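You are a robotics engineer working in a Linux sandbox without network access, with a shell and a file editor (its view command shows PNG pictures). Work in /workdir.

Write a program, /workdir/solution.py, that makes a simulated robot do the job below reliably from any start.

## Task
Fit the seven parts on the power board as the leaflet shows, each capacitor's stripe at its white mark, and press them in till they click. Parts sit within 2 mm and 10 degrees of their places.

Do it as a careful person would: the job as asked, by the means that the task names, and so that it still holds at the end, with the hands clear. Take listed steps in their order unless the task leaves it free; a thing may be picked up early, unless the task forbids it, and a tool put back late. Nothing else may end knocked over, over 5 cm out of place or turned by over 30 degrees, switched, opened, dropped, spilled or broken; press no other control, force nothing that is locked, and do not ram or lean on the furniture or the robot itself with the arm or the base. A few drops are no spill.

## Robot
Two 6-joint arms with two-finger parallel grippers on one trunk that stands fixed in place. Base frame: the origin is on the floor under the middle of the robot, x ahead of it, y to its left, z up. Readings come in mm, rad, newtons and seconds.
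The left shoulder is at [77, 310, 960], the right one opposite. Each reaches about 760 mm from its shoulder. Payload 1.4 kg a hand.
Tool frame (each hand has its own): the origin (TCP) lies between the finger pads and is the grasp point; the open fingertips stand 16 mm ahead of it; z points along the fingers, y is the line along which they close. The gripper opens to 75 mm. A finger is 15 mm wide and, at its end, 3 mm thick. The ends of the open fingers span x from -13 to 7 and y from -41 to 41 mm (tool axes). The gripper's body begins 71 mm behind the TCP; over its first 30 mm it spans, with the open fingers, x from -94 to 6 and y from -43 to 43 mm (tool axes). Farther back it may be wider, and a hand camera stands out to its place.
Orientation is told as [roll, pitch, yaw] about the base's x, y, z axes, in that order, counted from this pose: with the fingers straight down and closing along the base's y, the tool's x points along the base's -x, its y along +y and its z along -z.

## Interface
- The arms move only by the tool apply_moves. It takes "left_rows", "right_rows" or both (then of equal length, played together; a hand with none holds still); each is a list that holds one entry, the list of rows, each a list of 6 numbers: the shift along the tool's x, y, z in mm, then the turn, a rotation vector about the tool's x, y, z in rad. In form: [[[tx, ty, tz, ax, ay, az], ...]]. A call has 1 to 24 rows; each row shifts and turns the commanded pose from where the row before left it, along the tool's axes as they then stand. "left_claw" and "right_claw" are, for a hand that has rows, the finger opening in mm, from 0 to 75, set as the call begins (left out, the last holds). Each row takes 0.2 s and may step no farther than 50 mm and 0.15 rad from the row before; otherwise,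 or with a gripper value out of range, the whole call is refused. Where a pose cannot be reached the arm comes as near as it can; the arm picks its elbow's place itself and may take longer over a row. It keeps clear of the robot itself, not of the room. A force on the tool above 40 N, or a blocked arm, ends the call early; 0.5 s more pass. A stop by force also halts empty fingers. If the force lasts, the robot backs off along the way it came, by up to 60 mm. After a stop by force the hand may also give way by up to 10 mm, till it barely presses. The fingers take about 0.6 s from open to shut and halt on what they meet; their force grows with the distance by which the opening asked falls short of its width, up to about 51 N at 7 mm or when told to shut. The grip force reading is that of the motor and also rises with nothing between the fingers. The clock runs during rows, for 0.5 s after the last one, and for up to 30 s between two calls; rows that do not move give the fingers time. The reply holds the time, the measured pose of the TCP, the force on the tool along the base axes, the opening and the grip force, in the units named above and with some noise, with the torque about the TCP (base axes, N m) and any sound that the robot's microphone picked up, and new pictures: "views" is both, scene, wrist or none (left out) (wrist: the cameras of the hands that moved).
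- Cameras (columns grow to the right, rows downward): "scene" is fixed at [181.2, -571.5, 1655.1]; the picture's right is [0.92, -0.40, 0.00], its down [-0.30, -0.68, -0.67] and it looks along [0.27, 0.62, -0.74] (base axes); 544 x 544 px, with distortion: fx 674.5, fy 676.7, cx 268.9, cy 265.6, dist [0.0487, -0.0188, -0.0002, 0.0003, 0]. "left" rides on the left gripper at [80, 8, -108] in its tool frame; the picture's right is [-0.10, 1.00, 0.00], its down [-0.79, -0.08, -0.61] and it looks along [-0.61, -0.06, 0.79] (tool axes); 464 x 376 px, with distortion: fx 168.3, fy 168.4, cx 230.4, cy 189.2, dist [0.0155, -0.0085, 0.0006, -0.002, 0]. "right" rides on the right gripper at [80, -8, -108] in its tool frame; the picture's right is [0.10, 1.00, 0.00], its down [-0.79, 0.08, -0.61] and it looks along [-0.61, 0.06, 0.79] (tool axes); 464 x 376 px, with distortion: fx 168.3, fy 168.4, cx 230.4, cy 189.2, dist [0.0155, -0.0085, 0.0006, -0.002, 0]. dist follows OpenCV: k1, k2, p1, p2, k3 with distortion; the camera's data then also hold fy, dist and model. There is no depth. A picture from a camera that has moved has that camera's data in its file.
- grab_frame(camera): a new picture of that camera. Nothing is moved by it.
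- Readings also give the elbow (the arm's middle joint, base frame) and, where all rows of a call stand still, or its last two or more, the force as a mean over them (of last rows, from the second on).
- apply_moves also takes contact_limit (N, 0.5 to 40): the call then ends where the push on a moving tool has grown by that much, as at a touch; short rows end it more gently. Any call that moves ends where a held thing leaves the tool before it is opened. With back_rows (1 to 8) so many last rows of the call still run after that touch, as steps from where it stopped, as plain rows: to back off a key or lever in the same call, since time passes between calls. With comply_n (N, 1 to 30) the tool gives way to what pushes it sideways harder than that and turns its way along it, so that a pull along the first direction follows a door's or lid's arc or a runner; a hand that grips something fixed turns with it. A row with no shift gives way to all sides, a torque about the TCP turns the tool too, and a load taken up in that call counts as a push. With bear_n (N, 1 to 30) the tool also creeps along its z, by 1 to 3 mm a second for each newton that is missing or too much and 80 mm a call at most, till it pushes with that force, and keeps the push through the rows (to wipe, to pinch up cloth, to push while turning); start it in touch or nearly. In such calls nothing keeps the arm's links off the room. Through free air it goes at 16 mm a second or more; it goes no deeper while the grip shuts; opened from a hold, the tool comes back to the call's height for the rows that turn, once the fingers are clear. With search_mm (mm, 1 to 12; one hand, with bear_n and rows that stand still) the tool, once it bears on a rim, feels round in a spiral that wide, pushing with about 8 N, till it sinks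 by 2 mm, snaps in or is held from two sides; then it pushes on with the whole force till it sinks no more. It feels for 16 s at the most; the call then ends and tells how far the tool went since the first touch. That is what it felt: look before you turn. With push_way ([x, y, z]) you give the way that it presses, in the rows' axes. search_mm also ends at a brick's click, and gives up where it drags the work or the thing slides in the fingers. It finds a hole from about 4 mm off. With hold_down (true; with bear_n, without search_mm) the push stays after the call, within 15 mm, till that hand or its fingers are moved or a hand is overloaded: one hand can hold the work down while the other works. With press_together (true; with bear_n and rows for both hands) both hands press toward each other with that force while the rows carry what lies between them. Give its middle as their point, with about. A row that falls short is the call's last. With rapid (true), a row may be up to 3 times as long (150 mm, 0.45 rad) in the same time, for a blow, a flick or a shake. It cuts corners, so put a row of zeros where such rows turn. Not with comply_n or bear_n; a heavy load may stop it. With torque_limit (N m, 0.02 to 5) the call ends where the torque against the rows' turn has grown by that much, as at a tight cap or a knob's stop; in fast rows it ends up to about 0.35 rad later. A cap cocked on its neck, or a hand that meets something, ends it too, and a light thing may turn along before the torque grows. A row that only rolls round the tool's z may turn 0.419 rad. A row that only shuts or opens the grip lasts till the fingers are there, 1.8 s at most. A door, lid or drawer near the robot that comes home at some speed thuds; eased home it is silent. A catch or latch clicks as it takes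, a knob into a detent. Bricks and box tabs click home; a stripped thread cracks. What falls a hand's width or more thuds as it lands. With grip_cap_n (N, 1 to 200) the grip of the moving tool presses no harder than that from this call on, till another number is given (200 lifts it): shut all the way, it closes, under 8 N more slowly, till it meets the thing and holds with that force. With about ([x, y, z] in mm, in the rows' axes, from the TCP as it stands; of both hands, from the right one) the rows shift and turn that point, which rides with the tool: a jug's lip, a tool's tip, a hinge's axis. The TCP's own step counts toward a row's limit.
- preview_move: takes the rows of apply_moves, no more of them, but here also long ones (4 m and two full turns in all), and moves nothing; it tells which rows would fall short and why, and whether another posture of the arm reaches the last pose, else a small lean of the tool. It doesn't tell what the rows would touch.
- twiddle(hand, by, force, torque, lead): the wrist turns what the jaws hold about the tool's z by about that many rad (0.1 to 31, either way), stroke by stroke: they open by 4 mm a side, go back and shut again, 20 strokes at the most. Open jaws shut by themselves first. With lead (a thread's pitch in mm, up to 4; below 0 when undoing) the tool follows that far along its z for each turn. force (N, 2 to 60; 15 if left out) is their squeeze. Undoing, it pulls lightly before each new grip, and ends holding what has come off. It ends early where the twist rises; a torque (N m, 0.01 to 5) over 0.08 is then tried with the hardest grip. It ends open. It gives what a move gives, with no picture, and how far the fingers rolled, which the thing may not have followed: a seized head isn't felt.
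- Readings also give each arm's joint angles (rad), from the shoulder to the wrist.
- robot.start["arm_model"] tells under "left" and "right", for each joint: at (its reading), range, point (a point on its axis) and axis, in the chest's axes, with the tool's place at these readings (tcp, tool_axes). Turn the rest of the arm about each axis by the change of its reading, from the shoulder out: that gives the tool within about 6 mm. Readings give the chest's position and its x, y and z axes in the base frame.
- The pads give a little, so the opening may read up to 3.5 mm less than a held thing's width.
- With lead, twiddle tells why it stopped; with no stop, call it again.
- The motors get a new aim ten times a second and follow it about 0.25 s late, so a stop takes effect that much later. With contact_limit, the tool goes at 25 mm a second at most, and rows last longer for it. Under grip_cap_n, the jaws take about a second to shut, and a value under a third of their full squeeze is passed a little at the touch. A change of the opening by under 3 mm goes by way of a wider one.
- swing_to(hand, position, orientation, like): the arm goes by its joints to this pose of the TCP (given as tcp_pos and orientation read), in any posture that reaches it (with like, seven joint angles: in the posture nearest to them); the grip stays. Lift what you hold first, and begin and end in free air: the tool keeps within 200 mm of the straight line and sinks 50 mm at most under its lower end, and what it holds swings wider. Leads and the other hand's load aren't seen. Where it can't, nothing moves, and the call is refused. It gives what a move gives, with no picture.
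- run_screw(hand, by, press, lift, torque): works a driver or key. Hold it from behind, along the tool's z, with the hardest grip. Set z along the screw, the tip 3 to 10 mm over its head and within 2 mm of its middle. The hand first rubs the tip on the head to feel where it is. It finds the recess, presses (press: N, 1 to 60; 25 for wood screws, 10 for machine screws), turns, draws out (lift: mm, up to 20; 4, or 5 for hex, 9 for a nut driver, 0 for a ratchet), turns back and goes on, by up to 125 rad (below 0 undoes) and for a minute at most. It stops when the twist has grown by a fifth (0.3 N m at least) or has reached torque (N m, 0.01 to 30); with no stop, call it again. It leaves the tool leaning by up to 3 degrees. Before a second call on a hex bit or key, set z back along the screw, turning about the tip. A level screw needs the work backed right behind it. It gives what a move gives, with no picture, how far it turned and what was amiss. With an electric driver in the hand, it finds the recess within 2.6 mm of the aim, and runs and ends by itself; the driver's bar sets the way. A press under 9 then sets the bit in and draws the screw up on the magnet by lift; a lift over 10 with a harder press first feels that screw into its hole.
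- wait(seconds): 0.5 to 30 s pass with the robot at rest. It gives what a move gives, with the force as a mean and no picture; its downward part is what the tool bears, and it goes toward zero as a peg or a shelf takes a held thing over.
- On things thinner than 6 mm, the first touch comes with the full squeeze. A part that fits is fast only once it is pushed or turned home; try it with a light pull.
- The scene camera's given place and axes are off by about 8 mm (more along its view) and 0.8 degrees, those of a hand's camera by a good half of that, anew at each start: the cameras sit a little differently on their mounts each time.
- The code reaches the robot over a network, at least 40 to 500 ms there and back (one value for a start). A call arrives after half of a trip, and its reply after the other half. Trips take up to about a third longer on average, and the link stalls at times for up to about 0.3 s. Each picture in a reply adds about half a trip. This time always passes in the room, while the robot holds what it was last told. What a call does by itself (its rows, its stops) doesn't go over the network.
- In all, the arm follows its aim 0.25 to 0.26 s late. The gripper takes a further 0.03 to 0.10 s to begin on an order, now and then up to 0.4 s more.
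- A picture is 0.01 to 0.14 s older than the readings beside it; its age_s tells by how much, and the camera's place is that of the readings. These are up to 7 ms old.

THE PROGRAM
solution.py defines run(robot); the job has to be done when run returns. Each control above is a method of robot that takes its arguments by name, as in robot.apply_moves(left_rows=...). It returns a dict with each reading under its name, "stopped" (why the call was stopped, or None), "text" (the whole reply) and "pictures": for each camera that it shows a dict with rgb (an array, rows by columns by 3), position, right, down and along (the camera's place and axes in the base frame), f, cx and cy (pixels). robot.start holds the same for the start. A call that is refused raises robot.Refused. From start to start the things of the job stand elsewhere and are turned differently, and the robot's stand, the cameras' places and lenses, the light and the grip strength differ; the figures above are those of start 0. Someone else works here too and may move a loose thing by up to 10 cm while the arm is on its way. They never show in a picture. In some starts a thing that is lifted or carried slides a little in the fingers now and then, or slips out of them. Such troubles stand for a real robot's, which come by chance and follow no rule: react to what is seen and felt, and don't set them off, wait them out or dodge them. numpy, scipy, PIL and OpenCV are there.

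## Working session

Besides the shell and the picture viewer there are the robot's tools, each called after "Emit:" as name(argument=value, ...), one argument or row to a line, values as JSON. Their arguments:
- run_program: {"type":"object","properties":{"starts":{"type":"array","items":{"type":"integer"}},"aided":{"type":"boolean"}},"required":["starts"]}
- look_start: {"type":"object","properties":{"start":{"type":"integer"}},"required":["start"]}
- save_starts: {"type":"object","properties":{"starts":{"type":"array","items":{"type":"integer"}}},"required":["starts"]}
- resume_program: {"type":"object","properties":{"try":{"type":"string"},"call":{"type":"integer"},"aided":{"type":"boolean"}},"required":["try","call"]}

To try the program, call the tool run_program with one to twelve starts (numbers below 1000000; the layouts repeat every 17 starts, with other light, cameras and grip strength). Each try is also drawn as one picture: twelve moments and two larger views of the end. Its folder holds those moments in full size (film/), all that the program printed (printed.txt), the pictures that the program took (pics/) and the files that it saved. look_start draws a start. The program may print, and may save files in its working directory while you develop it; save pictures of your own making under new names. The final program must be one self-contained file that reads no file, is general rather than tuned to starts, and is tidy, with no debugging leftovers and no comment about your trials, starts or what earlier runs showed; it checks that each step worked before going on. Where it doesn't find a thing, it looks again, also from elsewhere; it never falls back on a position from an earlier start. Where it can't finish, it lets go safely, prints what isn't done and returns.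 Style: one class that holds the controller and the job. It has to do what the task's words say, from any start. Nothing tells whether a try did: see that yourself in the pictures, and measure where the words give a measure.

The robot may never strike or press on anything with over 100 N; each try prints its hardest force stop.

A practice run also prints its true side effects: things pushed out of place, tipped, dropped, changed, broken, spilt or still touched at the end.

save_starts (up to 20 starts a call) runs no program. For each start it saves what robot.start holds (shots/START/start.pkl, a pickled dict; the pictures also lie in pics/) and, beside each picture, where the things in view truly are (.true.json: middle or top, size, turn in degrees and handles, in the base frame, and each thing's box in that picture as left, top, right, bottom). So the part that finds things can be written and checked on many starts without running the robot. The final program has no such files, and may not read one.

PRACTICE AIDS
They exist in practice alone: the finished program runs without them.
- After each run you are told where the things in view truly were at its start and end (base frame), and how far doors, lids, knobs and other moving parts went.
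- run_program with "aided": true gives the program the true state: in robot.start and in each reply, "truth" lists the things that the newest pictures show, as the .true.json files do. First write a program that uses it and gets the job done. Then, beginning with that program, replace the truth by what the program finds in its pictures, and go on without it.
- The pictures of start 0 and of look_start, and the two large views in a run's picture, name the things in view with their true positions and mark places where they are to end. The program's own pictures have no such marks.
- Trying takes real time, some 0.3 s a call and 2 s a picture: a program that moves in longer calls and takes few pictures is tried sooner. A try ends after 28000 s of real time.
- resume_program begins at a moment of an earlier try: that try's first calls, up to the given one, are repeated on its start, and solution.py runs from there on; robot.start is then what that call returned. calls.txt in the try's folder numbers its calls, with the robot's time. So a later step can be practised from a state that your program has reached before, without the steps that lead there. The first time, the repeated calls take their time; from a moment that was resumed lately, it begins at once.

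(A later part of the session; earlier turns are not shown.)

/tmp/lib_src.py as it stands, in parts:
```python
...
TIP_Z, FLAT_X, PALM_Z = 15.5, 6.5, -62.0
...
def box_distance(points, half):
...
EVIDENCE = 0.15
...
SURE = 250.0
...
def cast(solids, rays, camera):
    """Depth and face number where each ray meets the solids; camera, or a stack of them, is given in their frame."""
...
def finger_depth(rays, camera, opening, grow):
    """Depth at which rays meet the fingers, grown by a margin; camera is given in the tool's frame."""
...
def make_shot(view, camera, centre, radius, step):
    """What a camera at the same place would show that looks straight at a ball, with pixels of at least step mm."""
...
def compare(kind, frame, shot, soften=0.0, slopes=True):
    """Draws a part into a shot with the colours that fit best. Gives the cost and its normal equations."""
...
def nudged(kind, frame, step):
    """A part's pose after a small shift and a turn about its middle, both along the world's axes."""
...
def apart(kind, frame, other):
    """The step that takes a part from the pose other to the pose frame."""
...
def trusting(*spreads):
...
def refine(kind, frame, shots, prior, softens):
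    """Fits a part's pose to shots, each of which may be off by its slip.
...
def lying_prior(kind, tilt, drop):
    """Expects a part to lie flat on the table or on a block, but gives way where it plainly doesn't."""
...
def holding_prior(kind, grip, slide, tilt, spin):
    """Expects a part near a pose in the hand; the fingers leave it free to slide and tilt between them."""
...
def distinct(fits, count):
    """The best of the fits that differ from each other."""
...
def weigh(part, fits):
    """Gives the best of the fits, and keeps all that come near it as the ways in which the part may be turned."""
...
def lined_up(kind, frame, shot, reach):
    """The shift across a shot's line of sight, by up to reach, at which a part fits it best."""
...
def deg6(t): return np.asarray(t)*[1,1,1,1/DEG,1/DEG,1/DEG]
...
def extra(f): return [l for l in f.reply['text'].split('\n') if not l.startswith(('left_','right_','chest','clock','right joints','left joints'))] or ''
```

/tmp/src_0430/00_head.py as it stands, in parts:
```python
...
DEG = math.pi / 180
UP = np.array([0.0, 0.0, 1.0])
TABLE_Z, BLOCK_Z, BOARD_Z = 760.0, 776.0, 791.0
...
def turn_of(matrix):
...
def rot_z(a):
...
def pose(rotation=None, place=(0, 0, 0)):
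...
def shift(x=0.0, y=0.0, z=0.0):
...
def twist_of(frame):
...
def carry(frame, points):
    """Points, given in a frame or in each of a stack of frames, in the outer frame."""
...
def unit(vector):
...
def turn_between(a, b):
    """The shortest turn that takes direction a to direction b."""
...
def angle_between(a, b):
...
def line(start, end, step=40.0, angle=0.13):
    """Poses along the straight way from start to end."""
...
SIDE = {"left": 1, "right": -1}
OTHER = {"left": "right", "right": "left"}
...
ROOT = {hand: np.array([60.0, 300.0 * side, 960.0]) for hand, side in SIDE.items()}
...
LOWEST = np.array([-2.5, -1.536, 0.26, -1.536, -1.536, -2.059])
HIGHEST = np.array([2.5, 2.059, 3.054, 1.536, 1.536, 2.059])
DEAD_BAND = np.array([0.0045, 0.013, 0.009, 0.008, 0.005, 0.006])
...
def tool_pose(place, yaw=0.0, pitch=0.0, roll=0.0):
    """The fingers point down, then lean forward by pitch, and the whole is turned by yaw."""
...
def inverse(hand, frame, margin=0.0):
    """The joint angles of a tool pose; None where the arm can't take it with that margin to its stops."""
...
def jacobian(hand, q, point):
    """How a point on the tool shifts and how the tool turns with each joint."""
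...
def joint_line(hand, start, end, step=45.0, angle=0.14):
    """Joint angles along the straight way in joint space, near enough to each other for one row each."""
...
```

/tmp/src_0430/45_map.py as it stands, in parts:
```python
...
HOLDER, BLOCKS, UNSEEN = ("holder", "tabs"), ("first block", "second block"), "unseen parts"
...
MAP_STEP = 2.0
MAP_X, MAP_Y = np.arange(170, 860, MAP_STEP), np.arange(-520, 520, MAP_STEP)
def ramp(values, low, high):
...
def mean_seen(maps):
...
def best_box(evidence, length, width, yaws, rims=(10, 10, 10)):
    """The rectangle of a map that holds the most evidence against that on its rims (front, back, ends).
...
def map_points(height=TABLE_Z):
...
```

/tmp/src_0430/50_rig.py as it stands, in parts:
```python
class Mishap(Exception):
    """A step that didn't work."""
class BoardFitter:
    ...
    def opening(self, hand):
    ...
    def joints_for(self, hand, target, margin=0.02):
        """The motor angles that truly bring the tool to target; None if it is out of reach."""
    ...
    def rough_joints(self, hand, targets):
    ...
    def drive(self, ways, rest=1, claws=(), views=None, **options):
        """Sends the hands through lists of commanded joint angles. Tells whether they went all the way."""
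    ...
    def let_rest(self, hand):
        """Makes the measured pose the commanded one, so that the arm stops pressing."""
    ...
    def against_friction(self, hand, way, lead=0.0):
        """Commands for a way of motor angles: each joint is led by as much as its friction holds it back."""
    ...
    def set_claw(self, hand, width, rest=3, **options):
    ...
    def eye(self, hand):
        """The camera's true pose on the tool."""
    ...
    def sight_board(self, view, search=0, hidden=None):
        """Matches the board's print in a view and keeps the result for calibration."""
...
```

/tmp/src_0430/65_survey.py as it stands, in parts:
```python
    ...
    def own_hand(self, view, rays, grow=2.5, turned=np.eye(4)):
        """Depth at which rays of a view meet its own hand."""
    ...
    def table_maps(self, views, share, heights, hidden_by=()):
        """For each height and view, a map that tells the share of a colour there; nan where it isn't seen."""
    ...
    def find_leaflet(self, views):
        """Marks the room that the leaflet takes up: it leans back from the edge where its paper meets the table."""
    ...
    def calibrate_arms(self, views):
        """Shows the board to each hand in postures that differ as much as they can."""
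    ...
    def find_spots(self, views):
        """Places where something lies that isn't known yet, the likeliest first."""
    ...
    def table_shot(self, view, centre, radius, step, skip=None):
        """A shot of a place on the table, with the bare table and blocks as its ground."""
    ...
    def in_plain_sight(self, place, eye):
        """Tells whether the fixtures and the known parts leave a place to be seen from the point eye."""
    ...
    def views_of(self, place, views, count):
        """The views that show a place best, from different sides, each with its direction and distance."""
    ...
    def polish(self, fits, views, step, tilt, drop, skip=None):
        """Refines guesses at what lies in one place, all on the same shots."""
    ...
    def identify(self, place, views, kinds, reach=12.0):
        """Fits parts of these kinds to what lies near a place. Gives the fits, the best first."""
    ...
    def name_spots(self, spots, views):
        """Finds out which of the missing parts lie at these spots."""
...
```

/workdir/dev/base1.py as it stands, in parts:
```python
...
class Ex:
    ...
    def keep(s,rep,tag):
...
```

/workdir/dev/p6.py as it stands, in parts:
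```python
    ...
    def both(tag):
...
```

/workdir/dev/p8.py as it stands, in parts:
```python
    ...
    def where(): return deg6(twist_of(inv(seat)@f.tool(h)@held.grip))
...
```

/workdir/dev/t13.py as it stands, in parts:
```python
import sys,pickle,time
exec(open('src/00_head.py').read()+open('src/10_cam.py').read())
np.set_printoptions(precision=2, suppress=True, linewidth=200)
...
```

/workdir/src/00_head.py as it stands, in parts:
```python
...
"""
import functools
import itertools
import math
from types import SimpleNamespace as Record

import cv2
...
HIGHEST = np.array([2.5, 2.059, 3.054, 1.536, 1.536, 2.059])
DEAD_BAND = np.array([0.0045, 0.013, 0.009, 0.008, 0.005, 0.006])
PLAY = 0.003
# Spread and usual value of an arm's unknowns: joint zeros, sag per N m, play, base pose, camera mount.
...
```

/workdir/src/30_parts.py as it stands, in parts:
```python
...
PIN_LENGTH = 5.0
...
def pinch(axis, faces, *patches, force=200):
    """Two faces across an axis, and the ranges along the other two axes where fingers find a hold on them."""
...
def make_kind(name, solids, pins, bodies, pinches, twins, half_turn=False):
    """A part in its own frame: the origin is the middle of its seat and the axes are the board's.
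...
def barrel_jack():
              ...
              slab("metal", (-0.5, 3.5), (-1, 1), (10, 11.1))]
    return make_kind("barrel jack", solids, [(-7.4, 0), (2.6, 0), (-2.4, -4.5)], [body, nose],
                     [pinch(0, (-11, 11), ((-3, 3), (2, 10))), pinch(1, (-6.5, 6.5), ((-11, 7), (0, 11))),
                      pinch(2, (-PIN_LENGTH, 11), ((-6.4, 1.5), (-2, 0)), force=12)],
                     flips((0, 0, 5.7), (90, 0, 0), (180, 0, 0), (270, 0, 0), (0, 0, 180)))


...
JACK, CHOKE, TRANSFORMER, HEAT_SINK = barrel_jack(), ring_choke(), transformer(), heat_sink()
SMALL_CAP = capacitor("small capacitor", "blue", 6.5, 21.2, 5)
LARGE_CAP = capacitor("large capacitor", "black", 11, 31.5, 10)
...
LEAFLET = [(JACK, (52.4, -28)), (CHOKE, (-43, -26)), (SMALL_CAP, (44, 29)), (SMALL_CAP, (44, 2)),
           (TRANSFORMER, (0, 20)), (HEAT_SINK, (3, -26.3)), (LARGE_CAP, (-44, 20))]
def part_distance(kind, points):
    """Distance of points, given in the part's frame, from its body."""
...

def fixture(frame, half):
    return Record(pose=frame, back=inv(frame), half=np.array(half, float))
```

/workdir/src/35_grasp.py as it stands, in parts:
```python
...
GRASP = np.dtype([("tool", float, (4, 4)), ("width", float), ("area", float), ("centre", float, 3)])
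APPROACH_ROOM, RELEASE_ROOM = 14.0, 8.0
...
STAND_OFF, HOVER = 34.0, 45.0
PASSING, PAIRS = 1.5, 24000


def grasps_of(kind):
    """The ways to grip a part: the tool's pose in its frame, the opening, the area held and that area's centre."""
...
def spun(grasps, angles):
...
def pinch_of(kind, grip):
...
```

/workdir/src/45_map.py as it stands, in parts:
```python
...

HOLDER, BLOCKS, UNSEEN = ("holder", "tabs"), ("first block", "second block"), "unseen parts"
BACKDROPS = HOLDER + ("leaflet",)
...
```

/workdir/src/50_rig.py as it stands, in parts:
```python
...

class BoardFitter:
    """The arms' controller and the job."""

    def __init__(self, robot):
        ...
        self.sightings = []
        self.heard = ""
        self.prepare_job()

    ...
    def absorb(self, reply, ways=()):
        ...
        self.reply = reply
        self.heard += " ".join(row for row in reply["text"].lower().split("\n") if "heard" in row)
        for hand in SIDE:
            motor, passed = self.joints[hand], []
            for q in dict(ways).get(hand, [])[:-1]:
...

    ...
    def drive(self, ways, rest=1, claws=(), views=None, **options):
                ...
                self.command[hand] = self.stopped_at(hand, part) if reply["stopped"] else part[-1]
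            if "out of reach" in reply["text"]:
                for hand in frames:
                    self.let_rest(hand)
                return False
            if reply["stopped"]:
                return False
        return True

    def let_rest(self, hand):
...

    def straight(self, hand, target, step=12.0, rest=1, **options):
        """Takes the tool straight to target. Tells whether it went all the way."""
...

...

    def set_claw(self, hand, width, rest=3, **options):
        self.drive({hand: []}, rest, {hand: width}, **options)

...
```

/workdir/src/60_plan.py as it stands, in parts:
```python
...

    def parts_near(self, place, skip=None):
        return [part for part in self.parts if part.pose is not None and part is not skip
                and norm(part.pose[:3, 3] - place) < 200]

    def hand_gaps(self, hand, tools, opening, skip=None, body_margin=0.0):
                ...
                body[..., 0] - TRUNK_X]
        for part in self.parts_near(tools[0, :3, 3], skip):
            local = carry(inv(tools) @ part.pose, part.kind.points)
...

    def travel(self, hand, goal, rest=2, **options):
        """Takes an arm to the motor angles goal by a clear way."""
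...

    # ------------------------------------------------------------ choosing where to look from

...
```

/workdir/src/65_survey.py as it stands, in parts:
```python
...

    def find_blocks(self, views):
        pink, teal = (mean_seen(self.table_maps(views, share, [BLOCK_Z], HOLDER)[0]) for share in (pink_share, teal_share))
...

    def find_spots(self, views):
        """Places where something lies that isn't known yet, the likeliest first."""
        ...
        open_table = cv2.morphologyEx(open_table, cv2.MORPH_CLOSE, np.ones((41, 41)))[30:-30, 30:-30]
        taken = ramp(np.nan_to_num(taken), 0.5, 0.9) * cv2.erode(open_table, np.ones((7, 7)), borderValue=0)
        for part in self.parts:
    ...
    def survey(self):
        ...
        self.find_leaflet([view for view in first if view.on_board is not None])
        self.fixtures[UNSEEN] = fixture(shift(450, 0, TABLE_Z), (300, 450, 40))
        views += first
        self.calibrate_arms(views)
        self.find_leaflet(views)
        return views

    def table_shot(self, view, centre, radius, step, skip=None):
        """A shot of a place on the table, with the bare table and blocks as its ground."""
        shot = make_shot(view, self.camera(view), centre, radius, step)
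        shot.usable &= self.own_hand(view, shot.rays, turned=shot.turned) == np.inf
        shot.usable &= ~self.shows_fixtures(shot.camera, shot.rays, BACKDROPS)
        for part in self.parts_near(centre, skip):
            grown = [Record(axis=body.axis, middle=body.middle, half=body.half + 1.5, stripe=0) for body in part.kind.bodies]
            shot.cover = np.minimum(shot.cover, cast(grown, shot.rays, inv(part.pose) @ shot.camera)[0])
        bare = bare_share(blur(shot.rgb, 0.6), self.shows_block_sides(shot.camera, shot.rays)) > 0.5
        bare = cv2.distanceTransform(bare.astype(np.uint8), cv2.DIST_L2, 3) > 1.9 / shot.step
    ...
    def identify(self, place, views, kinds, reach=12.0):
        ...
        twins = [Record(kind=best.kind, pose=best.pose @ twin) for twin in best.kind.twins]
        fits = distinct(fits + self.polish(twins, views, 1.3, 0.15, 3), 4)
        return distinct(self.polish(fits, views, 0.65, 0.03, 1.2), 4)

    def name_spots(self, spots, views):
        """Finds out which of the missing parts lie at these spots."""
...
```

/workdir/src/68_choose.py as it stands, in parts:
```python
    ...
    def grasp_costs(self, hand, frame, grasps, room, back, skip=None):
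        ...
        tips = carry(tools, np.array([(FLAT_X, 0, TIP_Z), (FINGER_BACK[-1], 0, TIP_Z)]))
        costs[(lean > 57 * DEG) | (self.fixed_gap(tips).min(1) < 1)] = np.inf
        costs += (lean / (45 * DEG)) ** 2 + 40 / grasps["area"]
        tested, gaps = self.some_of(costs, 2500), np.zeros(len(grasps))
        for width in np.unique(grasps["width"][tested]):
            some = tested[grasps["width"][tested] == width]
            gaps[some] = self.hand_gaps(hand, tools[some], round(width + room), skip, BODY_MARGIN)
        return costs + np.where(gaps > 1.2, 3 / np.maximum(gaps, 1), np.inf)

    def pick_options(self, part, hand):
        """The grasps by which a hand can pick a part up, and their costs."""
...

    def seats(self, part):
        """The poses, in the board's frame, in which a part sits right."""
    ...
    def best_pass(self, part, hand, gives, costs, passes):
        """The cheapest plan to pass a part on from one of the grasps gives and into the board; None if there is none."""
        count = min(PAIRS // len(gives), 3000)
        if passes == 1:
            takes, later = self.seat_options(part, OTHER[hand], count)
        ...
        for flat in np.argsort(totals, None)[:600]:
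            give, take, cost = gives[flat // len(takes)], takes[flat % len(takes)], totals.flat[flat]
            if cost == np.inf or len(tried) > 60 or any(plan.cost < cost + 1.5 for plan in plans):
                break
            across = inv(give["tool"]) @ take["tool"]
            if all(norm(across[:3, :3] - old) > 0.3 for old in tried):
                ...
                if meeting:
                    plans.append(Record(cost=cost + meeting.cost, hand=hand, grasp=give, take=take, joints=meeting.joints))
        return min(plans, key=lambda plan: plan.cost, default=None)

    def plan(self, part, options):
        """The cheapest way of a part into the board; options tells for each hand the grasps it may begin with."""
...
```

```bash
cd /workdir && python3 - <<'E'
def sub(path,a,b,n=1):
    s=open(path).read(); assert s.count(a)>=1,(path,a); open(path,'w').write(s.replace(a,b) if n==0 else s.replace(a,b,n))
sub('src/30_parts.py','''    return make_kind("barrel jack", solids, [(-7.4, 0), (2.6, 0), (-2.4, -4.5)], [body, nose],
                     [pinch(0, (-11, 11), ((-3, 3), (2, 10))), pinch(1, (-6.5, 6.5), ((-11, 7), (0, 11))),
                      pinch(2, (-PIN_LENGTH, 11), ((-6.4, 1.5), (-2, 0)), force=12)],''','''    pins = [(-7.4, 0), (2.6, 0), (-2.4, -4.5)]
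    return make_kind("barrel jack", solids, pins, [body, nose],
                     [pinch(0, (-11, 11), ((-3, 3), (2, 10))), pinch(1, (-6.5, 6.5), ((-11, 7), (0, 11))),
                      pinch(2, (-PIN_LENGTH, 11), *(((x - 1.5, x + 1.4), (y - 1.5, y + 1.4)) for x, y in pins), force=12)],''')
E
cd dev; J=1 OMP_NUM_THREADS=1 timeout 500 python3 t50.py 5 9 11 15;OMP_NUM_THREADS=1 timeout 250 python3 /tmp/q.py
```

```text
 5 barrel  t 36 y0.6 opts [(19, 3.4), (83, 2.3)] 0.1+2.0s 16.0 r lean 25 w22a29 > 13.4 pass 2.1 z894 w13a27 1.0s > 8.2 pass 1.7 z910 w22a23 0.2s | seat 3.7 lean 30
 9 barrel  t 90 y-1.0 opts [(0, 99.0), (119, 2.3)] 0.1+0.8s 15.8 r lean 45 w22a16 > 10.5 pass 4.4 z874 w13a23 0.1s | seat 4.0 lean 45
11 barrel  t 92 y-1.0 opts [(0, 99.0), (0, 99.0)] 0.0+0.0s NO PLAN
15 barrel  t178 y-0.0 opts [(0, 99.0), (27, 3.8)] 0.1+0.3s 12.3 r lean 28 w13a36 > 8.3 pass 1.5 z911 w22a23 0.1s | seat 3.7 lean 30
27
[16.    0.23  0.07 -0.97  0.9   0.37  0.24] 104 gap -3.6 area 15.9 [ 0.16  1.01  1.14  0.7   0.06 -2.92] -0.86 -0.86
[16.    0.45  0.16 -0.88 -0.81 -0.34 -0.48] 110 gap 0.8 area 15.6 [0.17 1.06 1.01 0.53 0.12 0.19] 0.75 0.86
[16.    0.45  0.16 -0.88  0.81  0.34  0.48] 90 gap -6.7 area 14.5 [ 0.14  0.84  1.61  0.15  0.13 -2.92] -0.86 -0.85
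[16.    0.65  0.24 -0.72 -0.66 -0.29 -0.69] 106 gap 0.5 area 14.3 [ 0.16  0.89  1.46 -0.01  0.18  0.17] 1.17 1.30
[16.    0.65  0.24 -0.72  0.66  0.29  0.69] 87 gap -9.8 area 21.8 [ 0.12  0.87  1.85 -0.38  0.21 -2.94] -0.88 -0.87
[16.    0.8   0.31 -0.52 -0.47 -0.22 -0.85] 96 gap -6.8 area 15.8 [ 0.14  0.84  1.77 -0.53  0.24  0.14] 1.00 0.98
[16.    0.8   0.31 -0.52  0.47  0.22  0.85] 100 gap -22.5 area 17.7 [ 0.11  0.98  1.9  -0.8   0.26 -2.99] -0.93 -0.92
```

```bash
cd /workdir && python3 - <<'E'
def sub(path,a,b,n=1):
    s=open(path).read(); assert s.count(a)>=1,(path,a); open(path,'w').write(s.replace(a,b) if n==0 else s.replace(a,b,n))
def cut(path,a,b,new):
    s=open(path).read();i=s.index(a);j=s.index(b,i) if b else len(s);open(path,'w').write(s[:i]+new+s[j:])
# ---------------- rig
R='src/50_rig.py'
cut(R,'    def straight(self','    def set_claw','''    def joints_near(self, hand, frame):
        """Motor angles for a tool pose, or for one a little nearer to the shoulder if it is too far."""
        inward = unit((ROOT[hand] - frame[:3, 3]) * (1, 1, 0))
        for back in range(0, 60, 2):
            q = self.joints_for(hand, pose(None, back * inward) @ frame, -0.1)
            if q is not None and q[2] > 0.45:
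                return np.clip(q, LOWEST + 0.02, HIGHEST - 0.02)
        raise Mishap(f"the {hand} hand can't reach its aim")

    def straight(self, hand, target, step=9.0, **options):
        """Takes the tool straight to target, or as near to it as the arm reaches."""
        way = [self.joints_near(hand, frame) for frame in line(self.tool(hand), target, step, 0.1)]
        if not self.drive({hand: self.against_friction(hand, way)}, **options):
            raise Mishap(f"the {hand} hand was stopped")

    def lift(self, hand, **options):
        self.straight(hand, shift(z=HOVER) @ self.tool(hand), **options)

    def withdraw(self, hand, **options):
        self.straight(hand, self.tool(hand) @ shift(z=-STAND_OFF), **options)

    def approach(self, hand, target, back, lead=0.0, tries=3):
        """Brings the tool to target from the place that lies by back from it. Gives the lead that this takes.

        The joints stick and slip alike each time, so a miss is made up for by backing off and coming again."""
        for _ in range(tries):
            start, end = (self.joints_near(hand, frame) for frame in (pose(None, back) @ target, target))
            way = joint_line(hand, self.joints[hand], start, 12.0, 0.1) + list(np.linspace(start, end, 4)[1:])
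            if not self.drive({hand: self.against_friction(hand, way, lead)}):
                raise Mishap(f"the {hand} hand was stopped")
            miss = end - self.joints[hand]
            self.log("  approach", hand, deg6(twist_of(inv(target) @ self.tool(hand))), np.rint(miss * 1e3), self.force(hand))  #DBG
            lead = lead + np.clip(miss, -0.01, 0.01)
            if norm(self.tool(hand)[:3, 3] - target[:3, 3]) < 1.2:
                break
        return lead

    def pushing(self, hand, q, point, force):
        """The command with which the arm, standing at q, presses with this force at a point."""
        return q + jacobian(hand, q, point)[:3].T @ force / STIFFNESS

''')
sub(R,'''            if "out of reach" in reply["text"]:
                for hand in frames:
                    self.let_rest(hand)
                return False
            if reply["stopped"]:
                return False
        return True
''','''            short = "out of reach" in reply["text"]
            if short or reply["stopped"]: self.log("!! drive", extra(self))  #DBG
            if short:
                for hand in frames:
                    self.let_rest(hand)
            self.check_loads()
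            if short or reply["stopped"]:
                return False
        return True

    def check_loads(self):
        for hand, held in self.held.items():
            if held and self.opening(hand) < held.width - 6:
                self.held[hand], held.part.last_seen = None, self.tool(hand)[:3, 3]
                raise Mishap(f"the {held.part.kind.name} slipped out of the {hand} hand")
''')
sub(R,'''        self.heard += " ".join(row for row in reply["text"].lower().split("\\n") if "heard" in row)
''','''        self.heard += re.findall("snap|click|pop", " ".join(re.findall("heard.*", reply["text"].lower())))
        if "heard" in reply["text"]: self.log("~~", re.findall("heard.*", reply["text"]))  #DBG
''')
sub(R,'self.heard = ""','self.heard = []')
sub('src/00_head.py','import math\n','import math\nimport re\n')
sub('src/00_head.py','''DEAD_BAND = np.array([0.0045, 0.013, 0.009, 0.008, 0.005, 0.006])
''','''DEAD_BAND = np.array([0.0043, 0.0135, 0.009, 0.008, 0.007, 0.007])
STIFFNESS = np.array([80, 80, 80, 10, 10, 10]) * 1e3
''')
# ---------------- plan
P='src/60_plan.py'
cut(P,'    def travel(self','    # ------------------------------------------------------------ choosing where to look','''    def follow(self, hand, goal, way, rest, **options):
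        if way is None or not self.drive({hand: self.against_friction(hand, way)}, rest, **options):
            self.shunned[hand].append(goal)
            raise Mishap(f"the {hand} arm has no clear way")

    def travel(self, hand, goal, rest=2, **options):
        """Takes an arm to the motor angles goal by a clear way; the other arm makes way if its hand is empty."""
        idle = not self.held[OTHER[hand]]
        crowded = idle and self.arms_gap(self.stance(hand, goal), self.stance(OTHER[hand])) < 70
        way = None if crowded else self.route(hand, goal)
        if way is None and idle:
            self.park(OTHER[hand])
            way = self.route(hand, goal)
        self.follow(hand, goal, way, rest, **options)

    def park(self, hand):
        goal = self.rest_joints[hand]
        if abs(self.joints[hand] - goal).max() > 0.1:
            self.follow(hand, goal, self.route(hand, goal), 0)

''')
sub(P,'''    def parts_near(self, place, skip=None):
        return [part for part in self.parts if part.pose is not None and part is not skip
                and norm(part.pose[:3, 3] - place) < 200]
''','''    def parts_near(self, places, skip=None):
        return [part for part in self.parts if part.pose is not None and part is not skip
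                and norm(part.pose[:3, 3] - places, axis=-1).min() < 200]
''')
sub(P,'self.parts_near(tools[0, :3, 3], skip)','self.parts_near(tools[:, :3, 3], skip)')
# ---------------- survey
sub('src/45_map.py','''HOLDER, BLOCKS, UNSEEN = ("holder", "tabs"), ("first block", "second block"), "unseen parts"''','''HOLDER, BLOCKS, UNSEEN = ("holder", "tabs"), ("left block", "right block"), "unseen parts"''')
S='src/65_survey.py'
cut(S,'    def find_blocks','    def find_spots','''    def find_block(self, hand, views):
        """Marks the parts block on a hand's side of the board."""
        pink, teal = (mean_seen(self.table_maps(views, share, [BLOCK_Z], HOLDER)[0]) for share in (pink_share, teal_share))
        evidence = np.minimum(2 * pink, 1) - np.minimum(3 * teal, 1)
        evidence[(MAP_Y - self.board[1, 3]) * SIDE[hand] < -10] = 0
        yaw = turn_of(best_box(evidence, 200, 56, np.arange(-180, 0, 8) * DEG)[1])[2]
        score, frame = best_box(evidence, 200, 56, yaw + np.arange(-5, 6) * DEG, (6, 6, 6))
        self.log("block", hand, score, frame[:3, 3], turn_of(frame)[2] / DEG)  #DBG
        self.fixtures.pop(hand + " block", None)
        if score > 0.5:
            self.fixtures[hand + " block"] = fixture(frame @ shift(z=8), (28, 100, 8))

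''')
sub(S,'''        taken = ramp(np.nan_to_num(taken), 0.5, 0.9)''','''        self.open_table |= open_table > 0
        taken = ramp(np.nan_to_num(taken), 0.5, 0.9)''')
sub(S,'''        self.fixtures[UNSEEN] = fixture(shift(450, 0, TABLE_Z), (300, 450, 40))
        views += first
        self.calibrate_arms(views)
        self.find_leaflet(views)
        return views
''','''        views += first
        with self.keeping_high():
            self.calibrate_arms(views)
        self.find_leaflet(views)

    @contextlib.contextmanager
    def keeping_high(self):
        """Keeps the hands above any part that isn't found yet."""
        self.fixtures[UNSEEN] = fixture(shift(450, 0, TABLE_Z), (300, 450, 42))
        try:
            yield
        finally:
            del self.fixtures[UNSEEN]
''')
sub('src/00_head.py','import functools\n','import contextlib\nimport functools\n')
sub(S,'''        fits = distinct(fits + self.polish(twins, views, 1.3, 0.15, 3), 4)
        return distinct(self.polish(fits, views, 0.65, 0.03, 1.2), 4)
''','''        fits = distinct(fits + self.polish(twins, views, 1.3, 0.15, 3), 5)
        return distinct(self.polish(fits, views, 0.65, 0.03, 1.2), 5)
''')
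cut(S,'    def name_spots',None,'''    def name_spots(self, views, least_gains):
        """Finds out which of the missing parts the views show, the plainest cases first."""
        spots = self.find_spots(views)
        for least, spot in itertools.product(least_gains, spots):
            missing = self.missing()
            if not missing or any(part_distance(part.kind, carry(inv(part.pose), spot.place)) < 7
                                  for part in self.parts_near(spot.place)):
                continue
            if spot.tried_with != len(missing):
                spot.tried_with = len(missing)
                spot.fits = self.identify(spot.place, views, {part.kind.name: part.kind for part in missing}.values())
                self.log("spot", spot.place, spot.strength, [(fit.kind.name, int(fit.cost), round(fit.miss, 2), int(fit.area)) for fit in spot.fits])  #DBG
            if spot.fits and spot.fits[0].miss < 0.45 and spot.fits[0].cost < -least * spot.fits[0].area:
                part = next(part for part in missing if part.kind is spot.fits[0].kind)
                part.pose, part.views = weigh(part, spot.fits).pose, views
                part.fits, part.shots = spot.fits, self.shots  #DBG
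                self.log("NAMED", part.kind.name, self.versus(part.kind, part.pose), [int(way.cost) for way in part.ways])  #DBG

    def missing(self):
        return [part for part in self.parts if part.pose is None and not self.holder(part)]

    def holder(self, part):
        return next((hand for hand, held in self.held.items() if held and held.part is part), None)

    def hand_for(self, place):
        return "left" if place[1] > self.board[1, 3] / 2 else "right"

    def look_at(self, hand, places, views, distances=(100, 120, 145, 170), spread=80 * DEG):
        """Takes pictures till each place is seen from within these distances and from sides that far apart."""
        for place in places:
            for _ in range(3):
                sides = [unit(way[:2]) for _, way, distance in self.views_of(place, views, 6) if distance < distances[-1] + 10]
                if any(a @ b < math.cos(spread) for a in sides for b in sides):
                    break

                def cost(eye):
                    return (norm(eye - place) / 70 + max([unit((eye - place)[:2]) @ side for side in sides] + [-1])
                            + 2 * (not self.in_plain_sight(place, eye)))

                q = self.viewpoint(hand, place, cost, distances, (40, 52, 64))
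                if q is None or any(view.hand == hand and abs(view.q - q).max() < 0.1 for view in views):
                    break
                self.travel(hand, q, views="wrist")
                views.append(self.look(hand))

    def look_at_spots(self, hand, views, count):
        spots = [spot.place for spot in self.find_spots(views) if self.hand_for(spot.place) == hand]
        self.look_at(hand, sorted(spots[:count], key=lambda place: place[0]), views)

    def look_over(self, hand, views):
        """Looks at a hand's side of the table: from above for the block, then closely at what lies there."""
        self.park(OTHER[hand])
        first = len(views)
        self.look_at(hand, [np.array([450, self.board[1, 3] + 210 * SIDE[hand], BLOCK_Z])], views, (240, 290), 50 * DEG)
        if len(views) > first:
            self.find_block(hand, views[first:])
            self.look_at_spots(hand, views, 6)
            self.find_block(hand, views[first:])

    def look_around(self, hand, views):
        """Looks closely at all of a hand's side of the table."""
        self.park(OTHER[hand])
        places = [(330, 90), (330, 290), (450, 330), (580, 290), (580, 90), (450, 180)]
        self.look_at(hand, [np.array([x, self.board[1, 3] / 2 + y * SIDE[hand], BLOCK_Z]) for x, y in places],
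                     views, (150, 200), 50 * DEG)
        self.look_at_spots(hand, views, 5)

    def find_parts(self, hands):
        """Looks ever more widely for the parts that are missing, first on these hands' sides."""
        views = []
        with self.keeping_high():
            for look, sides, gains in ((self.look_over, hands, (0.9, 0.5)), (self.look_around, hands, (0.9, 0.5, 0.1))):
                for hand in sides if self.missing() else ():
                    look(hand, views)
                if views and self.missing():
                    self.name_spots(views, gains)

    def find_again(self, part):
        """Looks for a part that isn't in its place: where it was seen last, then on that side, then on both."""
        place, part.last_seen = part.last_seen, None
        if place is None:
            self.find_parts(list(SIDE))
        else:
            hand, views = self.hand_for(place), []
            self.park(OTHER[hand])
            with self.keeping_high():
                self.look_at(hand, [np.r_[place[:2], BLOCK_Z]], views)
                if views:
                    self.look_at_spots(hand, views, 1)
                    self.name_spots(views, (0.9, 0.5))
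            if part.pose is None:
                self.find_parts([hand])
        if part.pose is None:
            raise Mishap(f"the {part.kind.name} isn't to be seen")

    def forget_side(self, hand):
        """Forgets the loose parts on a hand's side, where something has been moved, and finds them anew."""
        for part in self.parts:
            if part.pose is not None and not part.seated and self.hand_for(part.pose[:3, 3]) == hand:
                part.pose = None
        self.find_parts([hand])

''')
# ---------------- choose
C='src/68_choose.py'
sub(C,'return costs + np.where(gaps > 1.2, 3 / np.maximum(gaps, 1), np.inf)','return costs + np.where(gaps > -0.3, 3 / np.maximum(gaps, 1.2) + 3 * np.maximum(1.2 - gaps, 0), np.inf)')
sub(C,'np.zeros(len(grasps))\n','np.full(len(grasps), -1.0)\n')
sub(C,'(self.fixed_gap(tips).min(1) < 1)','(self.fixed_gap(tips).min(1) < -0.3)')
cut(C,'    def pick_options','    def seats','''    def pick_options(self, part, hand, frame):
        """The grasps by which a hand can pick a part up from this pose, and their costs."""
        kind, up = part.kind, frame[2, :3]
        if kind.round and abs(up[2]) < 0.9:
            grasps = spun(self.grasps[kind.name], [math.atan2(up[0], -up[1])])
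        else:
            grasps = self.all_grasps(kind)
        upward = up @ grasps["tool"][:, :3, :3]
        some = (upward[:, 2] < -0.5) & (abs(upward[:, 1]) < 0.65)
        costs = self.grasp_costs(hand, frame, grasps[some], APPROACH_ROOM, STAND_OFF, part) + (upward[some, 1] / 0.3) ** 2
        return grasps[some][costs < np.inf], costs[costs < np.inf]

''')
sub(C,'''            give, take, cost = gives[flat // len(takes)], takes[flat % len(takes)], totals.flat[flat]
''','''            number, take, cost = flat // len(takes), takes[flat % len(takes)], totals.flat[flat]
''')
sub(C,'across = inv(give["tool"]) @ take["tool"]','across = inv(gives[number]["tool"]) @ take["tool"]')
sub(C,'''                    plans.append(Record(cost=cost + meeting.cost, hand=hand, grasp=give, take=take, joints=meeting.joints))''','''                    plans.append(Record(cost=cost + meeting.cost, hand=hand, number=some_gives[number], take=take,
                                        joints=meeting.joints, seat=None))''')
sub(C,'''        count = min(PAIRS // len(gives), 3000)
''','''        some_gives = self.some_of(costs, 120 if passes == 1 else 20)
        gives, costs, count = gives[some_gives], costs[some_gives], min(PAIRS // len(some_gives), 3000)
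''')
cut(C,'    def plan(self',None,'''    def plan(self, part, options, may_lay_down):
        """The cheapest way of a part into the board; options tells for each hand the grasps it may begin with.

        The plan names the hand, the grasp's number and what comes next: the seat, the other hand's grasp, or
        neither, if the part is first to be laid down where it is easier to get at."""
        options, plans = {hand: some for hand, some in options.items() if len(some[0])}, []
        for hand, (grasps, costs) in options.items():
            totals = costs + self.seat_costs(part, hand, grasps)
            seat, number = np.unravel_index(totals.argmin(), totals.shape)
            plans.append(Record(cost=totals.min(), hand=hand, number=number, take=None, seat=self.seats(part)[seat]))
            if may_lay_down:
                plans.append(Record(cost=costs.min() + LAYING_DOWN + 4 * part.laid_down, hand=hand,
                                    number=costs.argmin(), take=None, seat=None))
        for passes in (1, 2):
            for hand, (grasps, costs) in sorted(options.items(), key=lambda option: option[1][1].min()):
                if all(plan.cost > costs.min() + 2 + passes * (PASSING + 3) for plan in plans):
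                    plans += filter(None, [self.best_pass(part, hand, grasps, costs, passes)])
        return min((plan for plan in plans if plan.cost < np.inf), key=lambda plan: plan.cost, default=None)

    def laying_options(self, hand):
        """Poses on the free table in which a hand can lay down what it holds, and their costs."""
        held = self.held[hand]
        kind, grasp = held.part.kind, grasp_of(held.part.kind, held.grip)
        ground = map_points(TABLE_Z + 40)[::12, ::12]
        spare = cv2.distanceTransform(self.open_table.astype(np.uint8), cv2.DIST_L2, 3)[::12, ::12] * MAP_STEP
        for box in self.fixtures.values():
            spare = np.minimum(spare, box_distance(carry(box.back, ground), box.half + (0, 0, 40)))
        for part in self.parts_near(ground):
            spare = np.minimum(spare, norm(ground - part.pose[:3, 3], axis=2) - 25)
        free = (spare > 30) & (ground[..., 0] < 520)
        places, roomy = ground[free], 40 / spare[free]
        ways = kind.rests[1:]
        if kind.round:
            ways = np.cross(UP, held.grip[1, :3]) * np.array([[1], [-1]])
        frames, costs = [], []
        for way, yaw, drop in itertools.product(ways, range(0, 360, 30), (1, 5, 12)):
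            rotation = rot_z(yaw * DEG) @ turn_between(unit(way), UP)
            origin = -rotation @ kind.middle * (1, 1, 0) + (drop - 40 - (kind.points @ rotation[2]).min()) * UP
            for k in self.some_of(roomy, 8):
                frames.append(pose(rotation, places[k] + origin))
                costs.append(roomy[k] + 0.4 * drop + 2 * (angle_between(way, held.upward) > 20 * DEG))
        if not frames:
            raise Mishap("there is no free place on the table")
        frames = np.array(frames)
        return frames, costs + self.grasp_costs(hand, frames, np.tile(grasp, len(frames)), RELEASE_ROOM, HOVER * UP)

    def best_laying(self, hand):
        """The pose in which to lay a part down so that it is easiest to get into the board from there."""
        part = self.held[hand].part
        frames, costs = self.laying_options(hand)
        some, options, origins = self.some_of(costs, 16, 0.6), {}, {}
        if not len(some):
            raise Mishap(f"the {hand} hand can't lay the {part.kind.name} down")
        for picker in SIDE:
            picks = [self.pick_options(part, picker, frames[k]) for k in some]
            origins[picker] = np.repeat(some, [len(grasps) for grasps, _ in picks])
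            options[picker] = np.hstack([grasps for grasps, _ in picks]), np.hstack([c for _, c in picks]) + costs[origins[picker]]
        plan = self.plan(part, options, False)
        return frames[origins[plan.hand][plan.number] if plan else costs.argmin()]

''')
sub('src/35_grasp.py','PASSING, PAIRS = 1.5, 24000\n','PASSING, LAYING_DOWN, PAIRS = 1.5, 11.5, 24000\n')
E
cat > src/70_hold.py <<'E'
    # ------------------------------------------------------------ a part in the hand

    def hand_shot(self, hand, view, step=0.5):
        """A shot of the part that a hand holds, in that hand's tool frame."""
        held, other = self.held[hand], inv(view.other) @ self.eye(view.hand)
        kind = held.part.kind
        shot = make_shot(view, self.eye(hand) if view.hand == hand else other, carry(held.grip, kind.middle),
                         kind.radius + 9, step)
        shot.cover = np.minimum(self.own_hand(view, shot.rays, 0.8, shot.turned),
                                finger_depth(shot.rays, other @ shot.turned, view.other_opening, 1.5))
        shot.slip = 0.1 if view.hand == hand else 2.5
        return shot

    def line_up(self, view):
        """Corrects where a view has the other hand, by the part that this holds."""
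        held = self.held[OTHER[view.hand]]
        for reach in (6, 1.5):
            move = lined_up(held.part.kind, held.grip, self.hand_shot(OTHER[view.hand], view, 0.9), reach)
            view.other = view.other @ pose(None, move)

    def check_grip(self, hand, view):
        """Follows small shifts of a part in the fingers; after a larger one it has to be inspected anew."""
        held = self.held[hand]
        kind = held.part.kind
        fit = refine(kind, held.grip, [self.hand_shot(hand, view)], holding_prior(kind, held.anchor, 0.8, 0.015, 0.1),
                     (1, 0.5, 0, 0))
        off = apart(kind, fit.pose, held.anchor)
        self.log("grip", hand, kind.name, deg6(off), "miss", fit.miss, fit.area, fit.cost, self.versus(kind, self.tool(hand) @ fit.pose))  #DBG
        self.keep("grip", hand, [view], held.anchor, fit.pose, kind.name)  #DBG
        held.grip = fit.pose
        if norm(off[:3]) > 2.5 or abs(off[4]) > 3 * DEG:
            held.doubt = 1.0
            raise Mishap(f"the {kind.name} has shifted in the fingers")

    def show(self, hand, side):
        """Turns a side of the held part, given in the tool's frame, to the other hand's camera. Gives both views."""
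        held, other = self.held[hand], OTHER[hand]
        tools, costs = self.aloft_poses(hand)
        costs = (costs - 4 * tools[:, :3, :3] @ side @ unit((-0.3, -0.8 * SIDE[hand], 0.55))
                 + 0.4 * abs(self.rough_joints(hand, tools) - self.joints[hand]).max(1))
        for q in (self.joints_for(hand, tools[k]) for k in np.argsort(costs)[:30]):
            if q is not None and self.room_gap(self.stance(hand, q)) > 20:
                self.travel(hand, q, views="wrist")
                break
        own, tool = self.look(hand), self.tool(hand)
        centre, facing = carry(tool @ held.grip, held.part.kind.middle), tool[:3, :3] @ side
        q = self.viewpoint(other, centre, lambda eye: norm(eye - centre) / 70 - 4 * unit(eye - centre) @ facing,
                           (95, 115, 145), (10, 25, 40, 55), held.part.kind.radius + 2)
        if q is None:
            self.shunned[hand].append(self.joints[hand])
            raise Mishap(f"the {other} hand's camera gets no view of the {held.part.kind.name}")
        self.travel(other, q, views="wrist")
        view = self.look(other)
        self.line_up(view)
        return [own, view]

    def inspect(self, hand):
        """Shows the held part to the other hand's camera till it is sure how the part sits in the fingers."""
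        held = self.held[hand]
        part, kind, seen = held.part, held.part.kind, [unit(self.eye(hand)[:3, 3])]
        for _ in range(4):
            ratings = ((SIDES @ np.transpose(seen)).max(1) + 0.6 * SIDES[:, 1] ** 2 + 4 * ramp(-SIDES[:, 2], 0.2, 0.8)
                       + 2 * kind.round * SIDES @ held.grip[:3, 1])
            views = self.show(hand, SIDES[ratings.argmin()])
            seen.append(unit((inv(views[1].other) @ self.eye(OTHER[hand]))[:3, 3] - carry(held.grip, kind.middle)))
            shots, fits = [self.hand_shot(hand, view) for view in views], []
            ways = part.ways + [Record(turn=twin, cost=SURE) for twin in kind.twins]
            for way, lean in itertools.product(ways, (0, -0.25, 0.25) if held.doubt >= 1 else [0]):
                anchor = held.grip @ way.turn
                hold = pinch_of(kind, anchor)
                if (way is ways[0] or not lean) and hold.width == held.width:
                    anchor = centred(kind, anchor)
                    prior = holding_prior(kind, anchor, 0.8 + 2 * held.doubt, 0.02 + 0.2 * held.doubt, 0.4)
                    fits.append(refine(kind, nudged(kind, anchor, lean * np.eye(6)[4]), shots, prior, (2, 1, 0.5, 0, 0)))
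                    fits[-1].cost += way.cost
            best = weigh(part, fits)
            self.log("inspect", kind.name, deg6(apart(kind, best.pose, held.grip)), "sd", deg6(np.sqrt(np.diag(best.spread))), "miss", best.miss, best.area, [int(fit.cost) for fit in fits], [int(way.cost) for way in part.ways], best.slips[1], self.versus(kind, self.tool(hand) @ best.pose))  #DBG
            self.keep("inspect", hand, views, held.grip, best.pose, kind.name)  #DBG
            held.grip = held.anchor = best.pose
            stripe_seen = not kind.round or (seen @ held.grip[:3, 1]).min() < -0.6
            if stripe_seen and len(part.ways) == 1:
                break
        if not stripe_seen:
            raise Mishap(f"the {kind.name}'s stripe isn't to be seen")
        held.doubt = 0.0

    # ------------------------------------------------------------ taking and giving

    def confirm(self, part, views):
        """Checks in new views that a part still lies in its place. Gives its pose as they tell it."""
        kind, before = part.kind, part.pose
        centre = carry(before, kind.middle)
        older = [view for view, _, _ in self.views_of(centre, part.views, 2)]
        shots = [self.table_shot(view, centre, kind.radius + 9, 0.65, part) for view in views[::-1] + older]
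        for number, shot in enumerate(shots):
            shot.slip = 0.3 if number < len(views) else 2.0
        fits = [refine(kind, before @ way.turn, shots, lying_prior(kind, 0.02, 1.0), (2, 1, 0.5, 0, 0))
                for way in (part.ways if len(views) == 1 else part.ways[:1])]
        for fit, way in zip(fits, part.ways):
            fit.alone = compare(kind, pose(None, fit.slips[0]) @ fit.pose, shots[0], slopes=False)
            fit.cost = way.cost + EVIDENCE * fit.alone.cost
        best = weigh(part, fits) if len(views) == 1 else fits[0]
        self.log("confirm", kind.name, deg6(apart(kind, best.pose, before)), "miss", best.miss, best.alone.miss, best.alone.area, best.alone.cost, [int(way.cost) for way in part.ways], self.versus(kind, best.pose))  #DBG
        self.keep("confirm", views[0].hand, views[-1:], before, best.pose, kind.name)  #DBG
        if best.alone.area > 80 and best.alone.cost > -0.5 * best.alone.area:
            raise Moved(f"the {kind.name} isn't where it was")
        part.pose = best.pose
        if norm(turn_of(followed(kind, np.eye(4), before, best.pose))) > 25 * DEG:
            raise Mishap(f"the {kind.name} lies otherwise than it seemed")
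        return best.pose

    def offered(self, hand, views):
        """The pose of the part that the other hand holds out, as this hand's new views tell it."""
        held = self.held[OTHER[hand]]
        kind = held.part.kind
        if len(views) == 1:
            self.line_up(views[0])
        else:
            views[-1].other = inv(self.tool(hand)) @ self.camera(views[0]) @ inv(self.eye(hand)) @ views[0].other
        shots = [self.hand_shot(OTHER[hand], view) for view in views]
        for shot in shots:
            shot.slip = 0.3
        trust = trusting(2.2, 2.2, 2.2, 0.015, 0.015, 0.015)
        fit = refine(kind, held.grip, shots, lambda frame: (apart(kind, frame, held.grip), trust), (1.5, 1, 0.5, 0, 0))
        self.log("offered", kind.name, deg6(apart(kind, fit.pose, held.grip)), "lined", twist_of(inv(self.tool(OTHER[hand])) @ self.tool(hand) @ views[-1].other)[:3], "sd", np.sqrt(np.diag(fit.spread))[:3], "miss", fit.miss, fit.area, fit.cost)  #DBG
        self.keep("offered", OTHER[hand], views[-1:], held.grip, fit.pose, kind.name)  #DBG
        return self.tool(hand) @ views[-1].other @ fit.pose

    def close_on(self, hand, hold):
        """Shuts the fingers, gently at first. Tells whether they have the part by this pinch."""
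        self.set_claw(hand, 0, 5, grip_cap_n=6)
        self.log("closing", hand, self.opening(hand), hold.width)  #DBG
        self.set_claw(hand, 0, 2, grip_cap_n=hold.force)
        self.log("closed", hand, self.opening(hand), hold.width, self.reply[hand + "_gripper_force"], self.force(hand))  #DBG
        return abs(self.opening(hand) + 1.0 - hold.width) < 2.0

    def take(self, part, hand, grasp, frame, locate):
        """Grips a part that is expected at frame; locate tells its pose from new views."""
        kind, target, lead, views = part.kind, frame @ grasp["tool"], 0.0, []
        hold = pinch_of(kind, inv(grasp["tool"]))
        self.claw[hand] = hold.width + APPROACH_ROOM
        self.travel(hand, self.joints_near(hand, target @ shift(z=-STAND_OFF)), views="wrist")
        try:
            for short in (13, 0):
                views.append(self.look(hand))
                seen = locate(views)
                target, frame = followed(kind, target, frame, seen), seen
                lead = self.approach(hand, target @ shift(z=-short), -16 * target[:3, 2], lead, 2 if short else 3)
            if not self.close_on(hand, hold):
                self.shunned[hand].append(self.joints[hand])
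                self.set_claw(hand, hold.width + APPROACH_ROOM)
                raise Mishap(f"the {hand} hand's fingers missed the {kind.name}")
        except Mishap:
            self.straight(hand, target @ shift(z=-STAND_OFF))
            raise
        grip = centred(kind, inv(self.tool(hand)) @ frame)
        self.held[hand] = Record(part=part, width=hold.width, grip=grip, anchor=grip, upward=frame[2, :3], doubt=0.0)

    def pick(self, part):
        options = {hand: self.pick_options(part, hand, part.pose) for hand in SIDE}
        plan = self.plan(part, options, True)
        if plan is None:
            self.forget_side(self.hand_for(part.pose[:3, 3]))
            raise Mishap(f"no hand gets at the {part.kind.name}")
        hand, kind = plan.hand, part.kind
        self.log("PICK", kind.name, hand, plan.cost, "seat" if plan.seat is not None else "pass" if plan.take is not None else "lay", options[hand][0][plan.number]["width"], options[hand][0][plan.number]["area"], (part.pose @ options[hand][0][plan.number]["tool"])[:3, 2])  #DBG
        try:
            self.take(part, hand, options[hand][0][plan.number], part.pose, functools.partial(self.confirm, part))
        except Moved:
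            self.forget_side(self.hand_for(part.pose[:3, 3]))
            raise
        upright, part.pose = part.pose[2, 2] > 0.99, None
        self.held[hand].doubt = 0.3 if not upright else 0.05 * (kind.round or len(part.ways) > 1)
        if ALWAYS: self.held[hand].doubt += 0.01  #DBG
        self.lift(hand, step=6.0)

    def hand_over(self, hand, plan):
        held, other = self.held[hand], OTHER[hand]
        self.travel(hand, plan.joints, views="wrist")
        self.check_grip(hand, self.look(hand))
        try:
            self.take(held.part, other, plan.take, self.tool(hand) @ held.grip, functools.partial(self.offered, other))
        except Mishap:
            self.shunned[hand].append(plan.joints)
            held.doubt = 0.3
            raise
        self.held[hand], self.held[other].doubt = None, 0.1
        self.set_claw(hand, held.width + RELEASE_ROOM)
        self.withdraw(hand)

    def lay_down(self, hand, frame):
        held = self.held[hand]
        target = frame @ inv(held.grip)
        self.travel(hand, self.joints_near(hand, shift(z=HOVER) @ target))
        self.approach(hand, target, 16 * UP, self.approach(hand, shift(z=10) @ target, 16 * UP, tries=2), 1)
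        self.held[hand], held.part.last_seen = None, frame[:3, 3]
        held.part.laid_down += 1
        self.set_claw(hand, held.width + RELEASE_ROOM)
        self.lift(hand)

E
cat > src/75_insert.py <<'E'
    # ------------------------------------------------------------ setting a part into the board

    def parts_mask(self, hand, view):
        """The pixels of a hand's view in which its fingers, its part and the seated parts hide the board."""
        rays, camera, held = view.lens.rays[::2, ::2], self.camera(view), self.held[hand]
        hidden = self.own_hand(view, rays) < np.inf
        frames = [(part.kind, part.pose) for part in self.parts if part.seated]
        for kind, frame in frames + [(held.part.kind, self.tool(hand) @ held.grip)] * bool(held):
            hidden |= cast(grown(kind, 2.0), rays, inv(frame) @ camera)[1] >= 0
        return cv2.resize(hidden.astype(np.uint8), view.lens.size, interpolation=cv2.INTER_NEAREST) > 0

    def aim_at(self, hand, seat):
        """Holds the part just over its seat and looks. Gives the seat's pose as this hand's camera has it."""
        self.straight(hand, shift(z=17) @ self.board @ seat @ inv(self.held[hand].grip), views="wrist")
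        view = self.look(hand)
        seen = self.sight_board(view, hidden=self.parts_mask(hand, view))
        self.check_grip(hand, view)
        return (self.camera(view) @ inv(view.on_board) if seen else self.board) @ seat

    def feel_in(self, hand, seat, lead):
        """Lowers the pins onto the board, rubs them round in a spiral so that they drop into their holes, and presses.

        lead is what the joints are to be led by; gives a better one."""
        rows, phase = [(0, 0, z, 0, (0, 0, 0)) for z in (12, 10.5, 9, 8, 8, 5.5, 3)], self.chance.uniform(0, 2 * math.pi)
        for k in range(14):
            x, y, _ = rot_z(phase + k * 60 * DEG)[:, 0] * math.sin((k + 1) * 12 * DEG) ** 0.7
            rows.append((2.5 * x, 2.5 * y, 3, 4 * DEG * math.sin(1.37 * k + 0.7), (0.45 * x, 0.45 * y, -1.5)))
        rows += [(0, 0, 0, 0, (0, 0, -push)) for push in (3.5, 5)]
        aims, commands, side = [self.joints[hand]], [], np.zeros(6)
        for x, y, z, yaw, force in rows:
            aims.append(self.joints_near(hand, seat @ pose(rot_z(yaw), (x, y, z)) @ inv(self.held[hand].grip)))
            side = np.clip(side + (aims[-1] - aims[-2]) / 0.001, -1, 1)
            commands.append(self.pushing(hand, aims[-1], seat[:3, 3], seat[:3, :3] @ force) + DEAD_BAND * side)
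        self.drive({hand: [q + lead for q in commands[:5]]}, 0)
        self.log("  above", deg6(twist_of(inv(seat) @ self.tool(hand) @ self.held[hand].grip)), np.rint((aims[5] - self.joints[hand]) * 1e3), np.rint(lead * 1e3))  #DBG
        lead = np.clip(lead + 0.7 * (aims[5] - self.joints[hand]), -0.015, 0.015)
        self.drive({hand: [q + lead for q in commands[5:]]}, 0)
        self.log("  pressed", deg6(twist_of(inv(seat) @ self.tool(hand) @ self.held[hand].grip)), self.force(hand), self.heard)  #DBG
        return lead

    def press(self, hand, point, forces):
        """Presses down at a point with these forces in turn, from where the arm stands."""
        q = self.joints[hand]
        self.drive({hand: [self.pushing(hand, q, point, -force * UP) for force in forces]}, 0)

    def clicked(self):
        """Tells whether the last thing heard is a part snapping in."""
        return bool(self.heard) and self.heard[-1] != "pop"

    def insert(self, hand, seat):
        held = self.held[hand]
        part, lead = held.part, np.zeros(6)
        self.travel(hand, self.joints_near(hand, shift(z=HOVER) @ self.board @ seat @ inv(held.grip)))
        self.heard = []
        try:
            for count in range(12):
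                if count % 3 == 0:
                    frame = self.aim_at(hand, seat)
                spread = min(0.3 * count, 1.8)
                ray = (self.tool(hand) @ self.eye(hand))[:3, 3] - frame[:3, 3]
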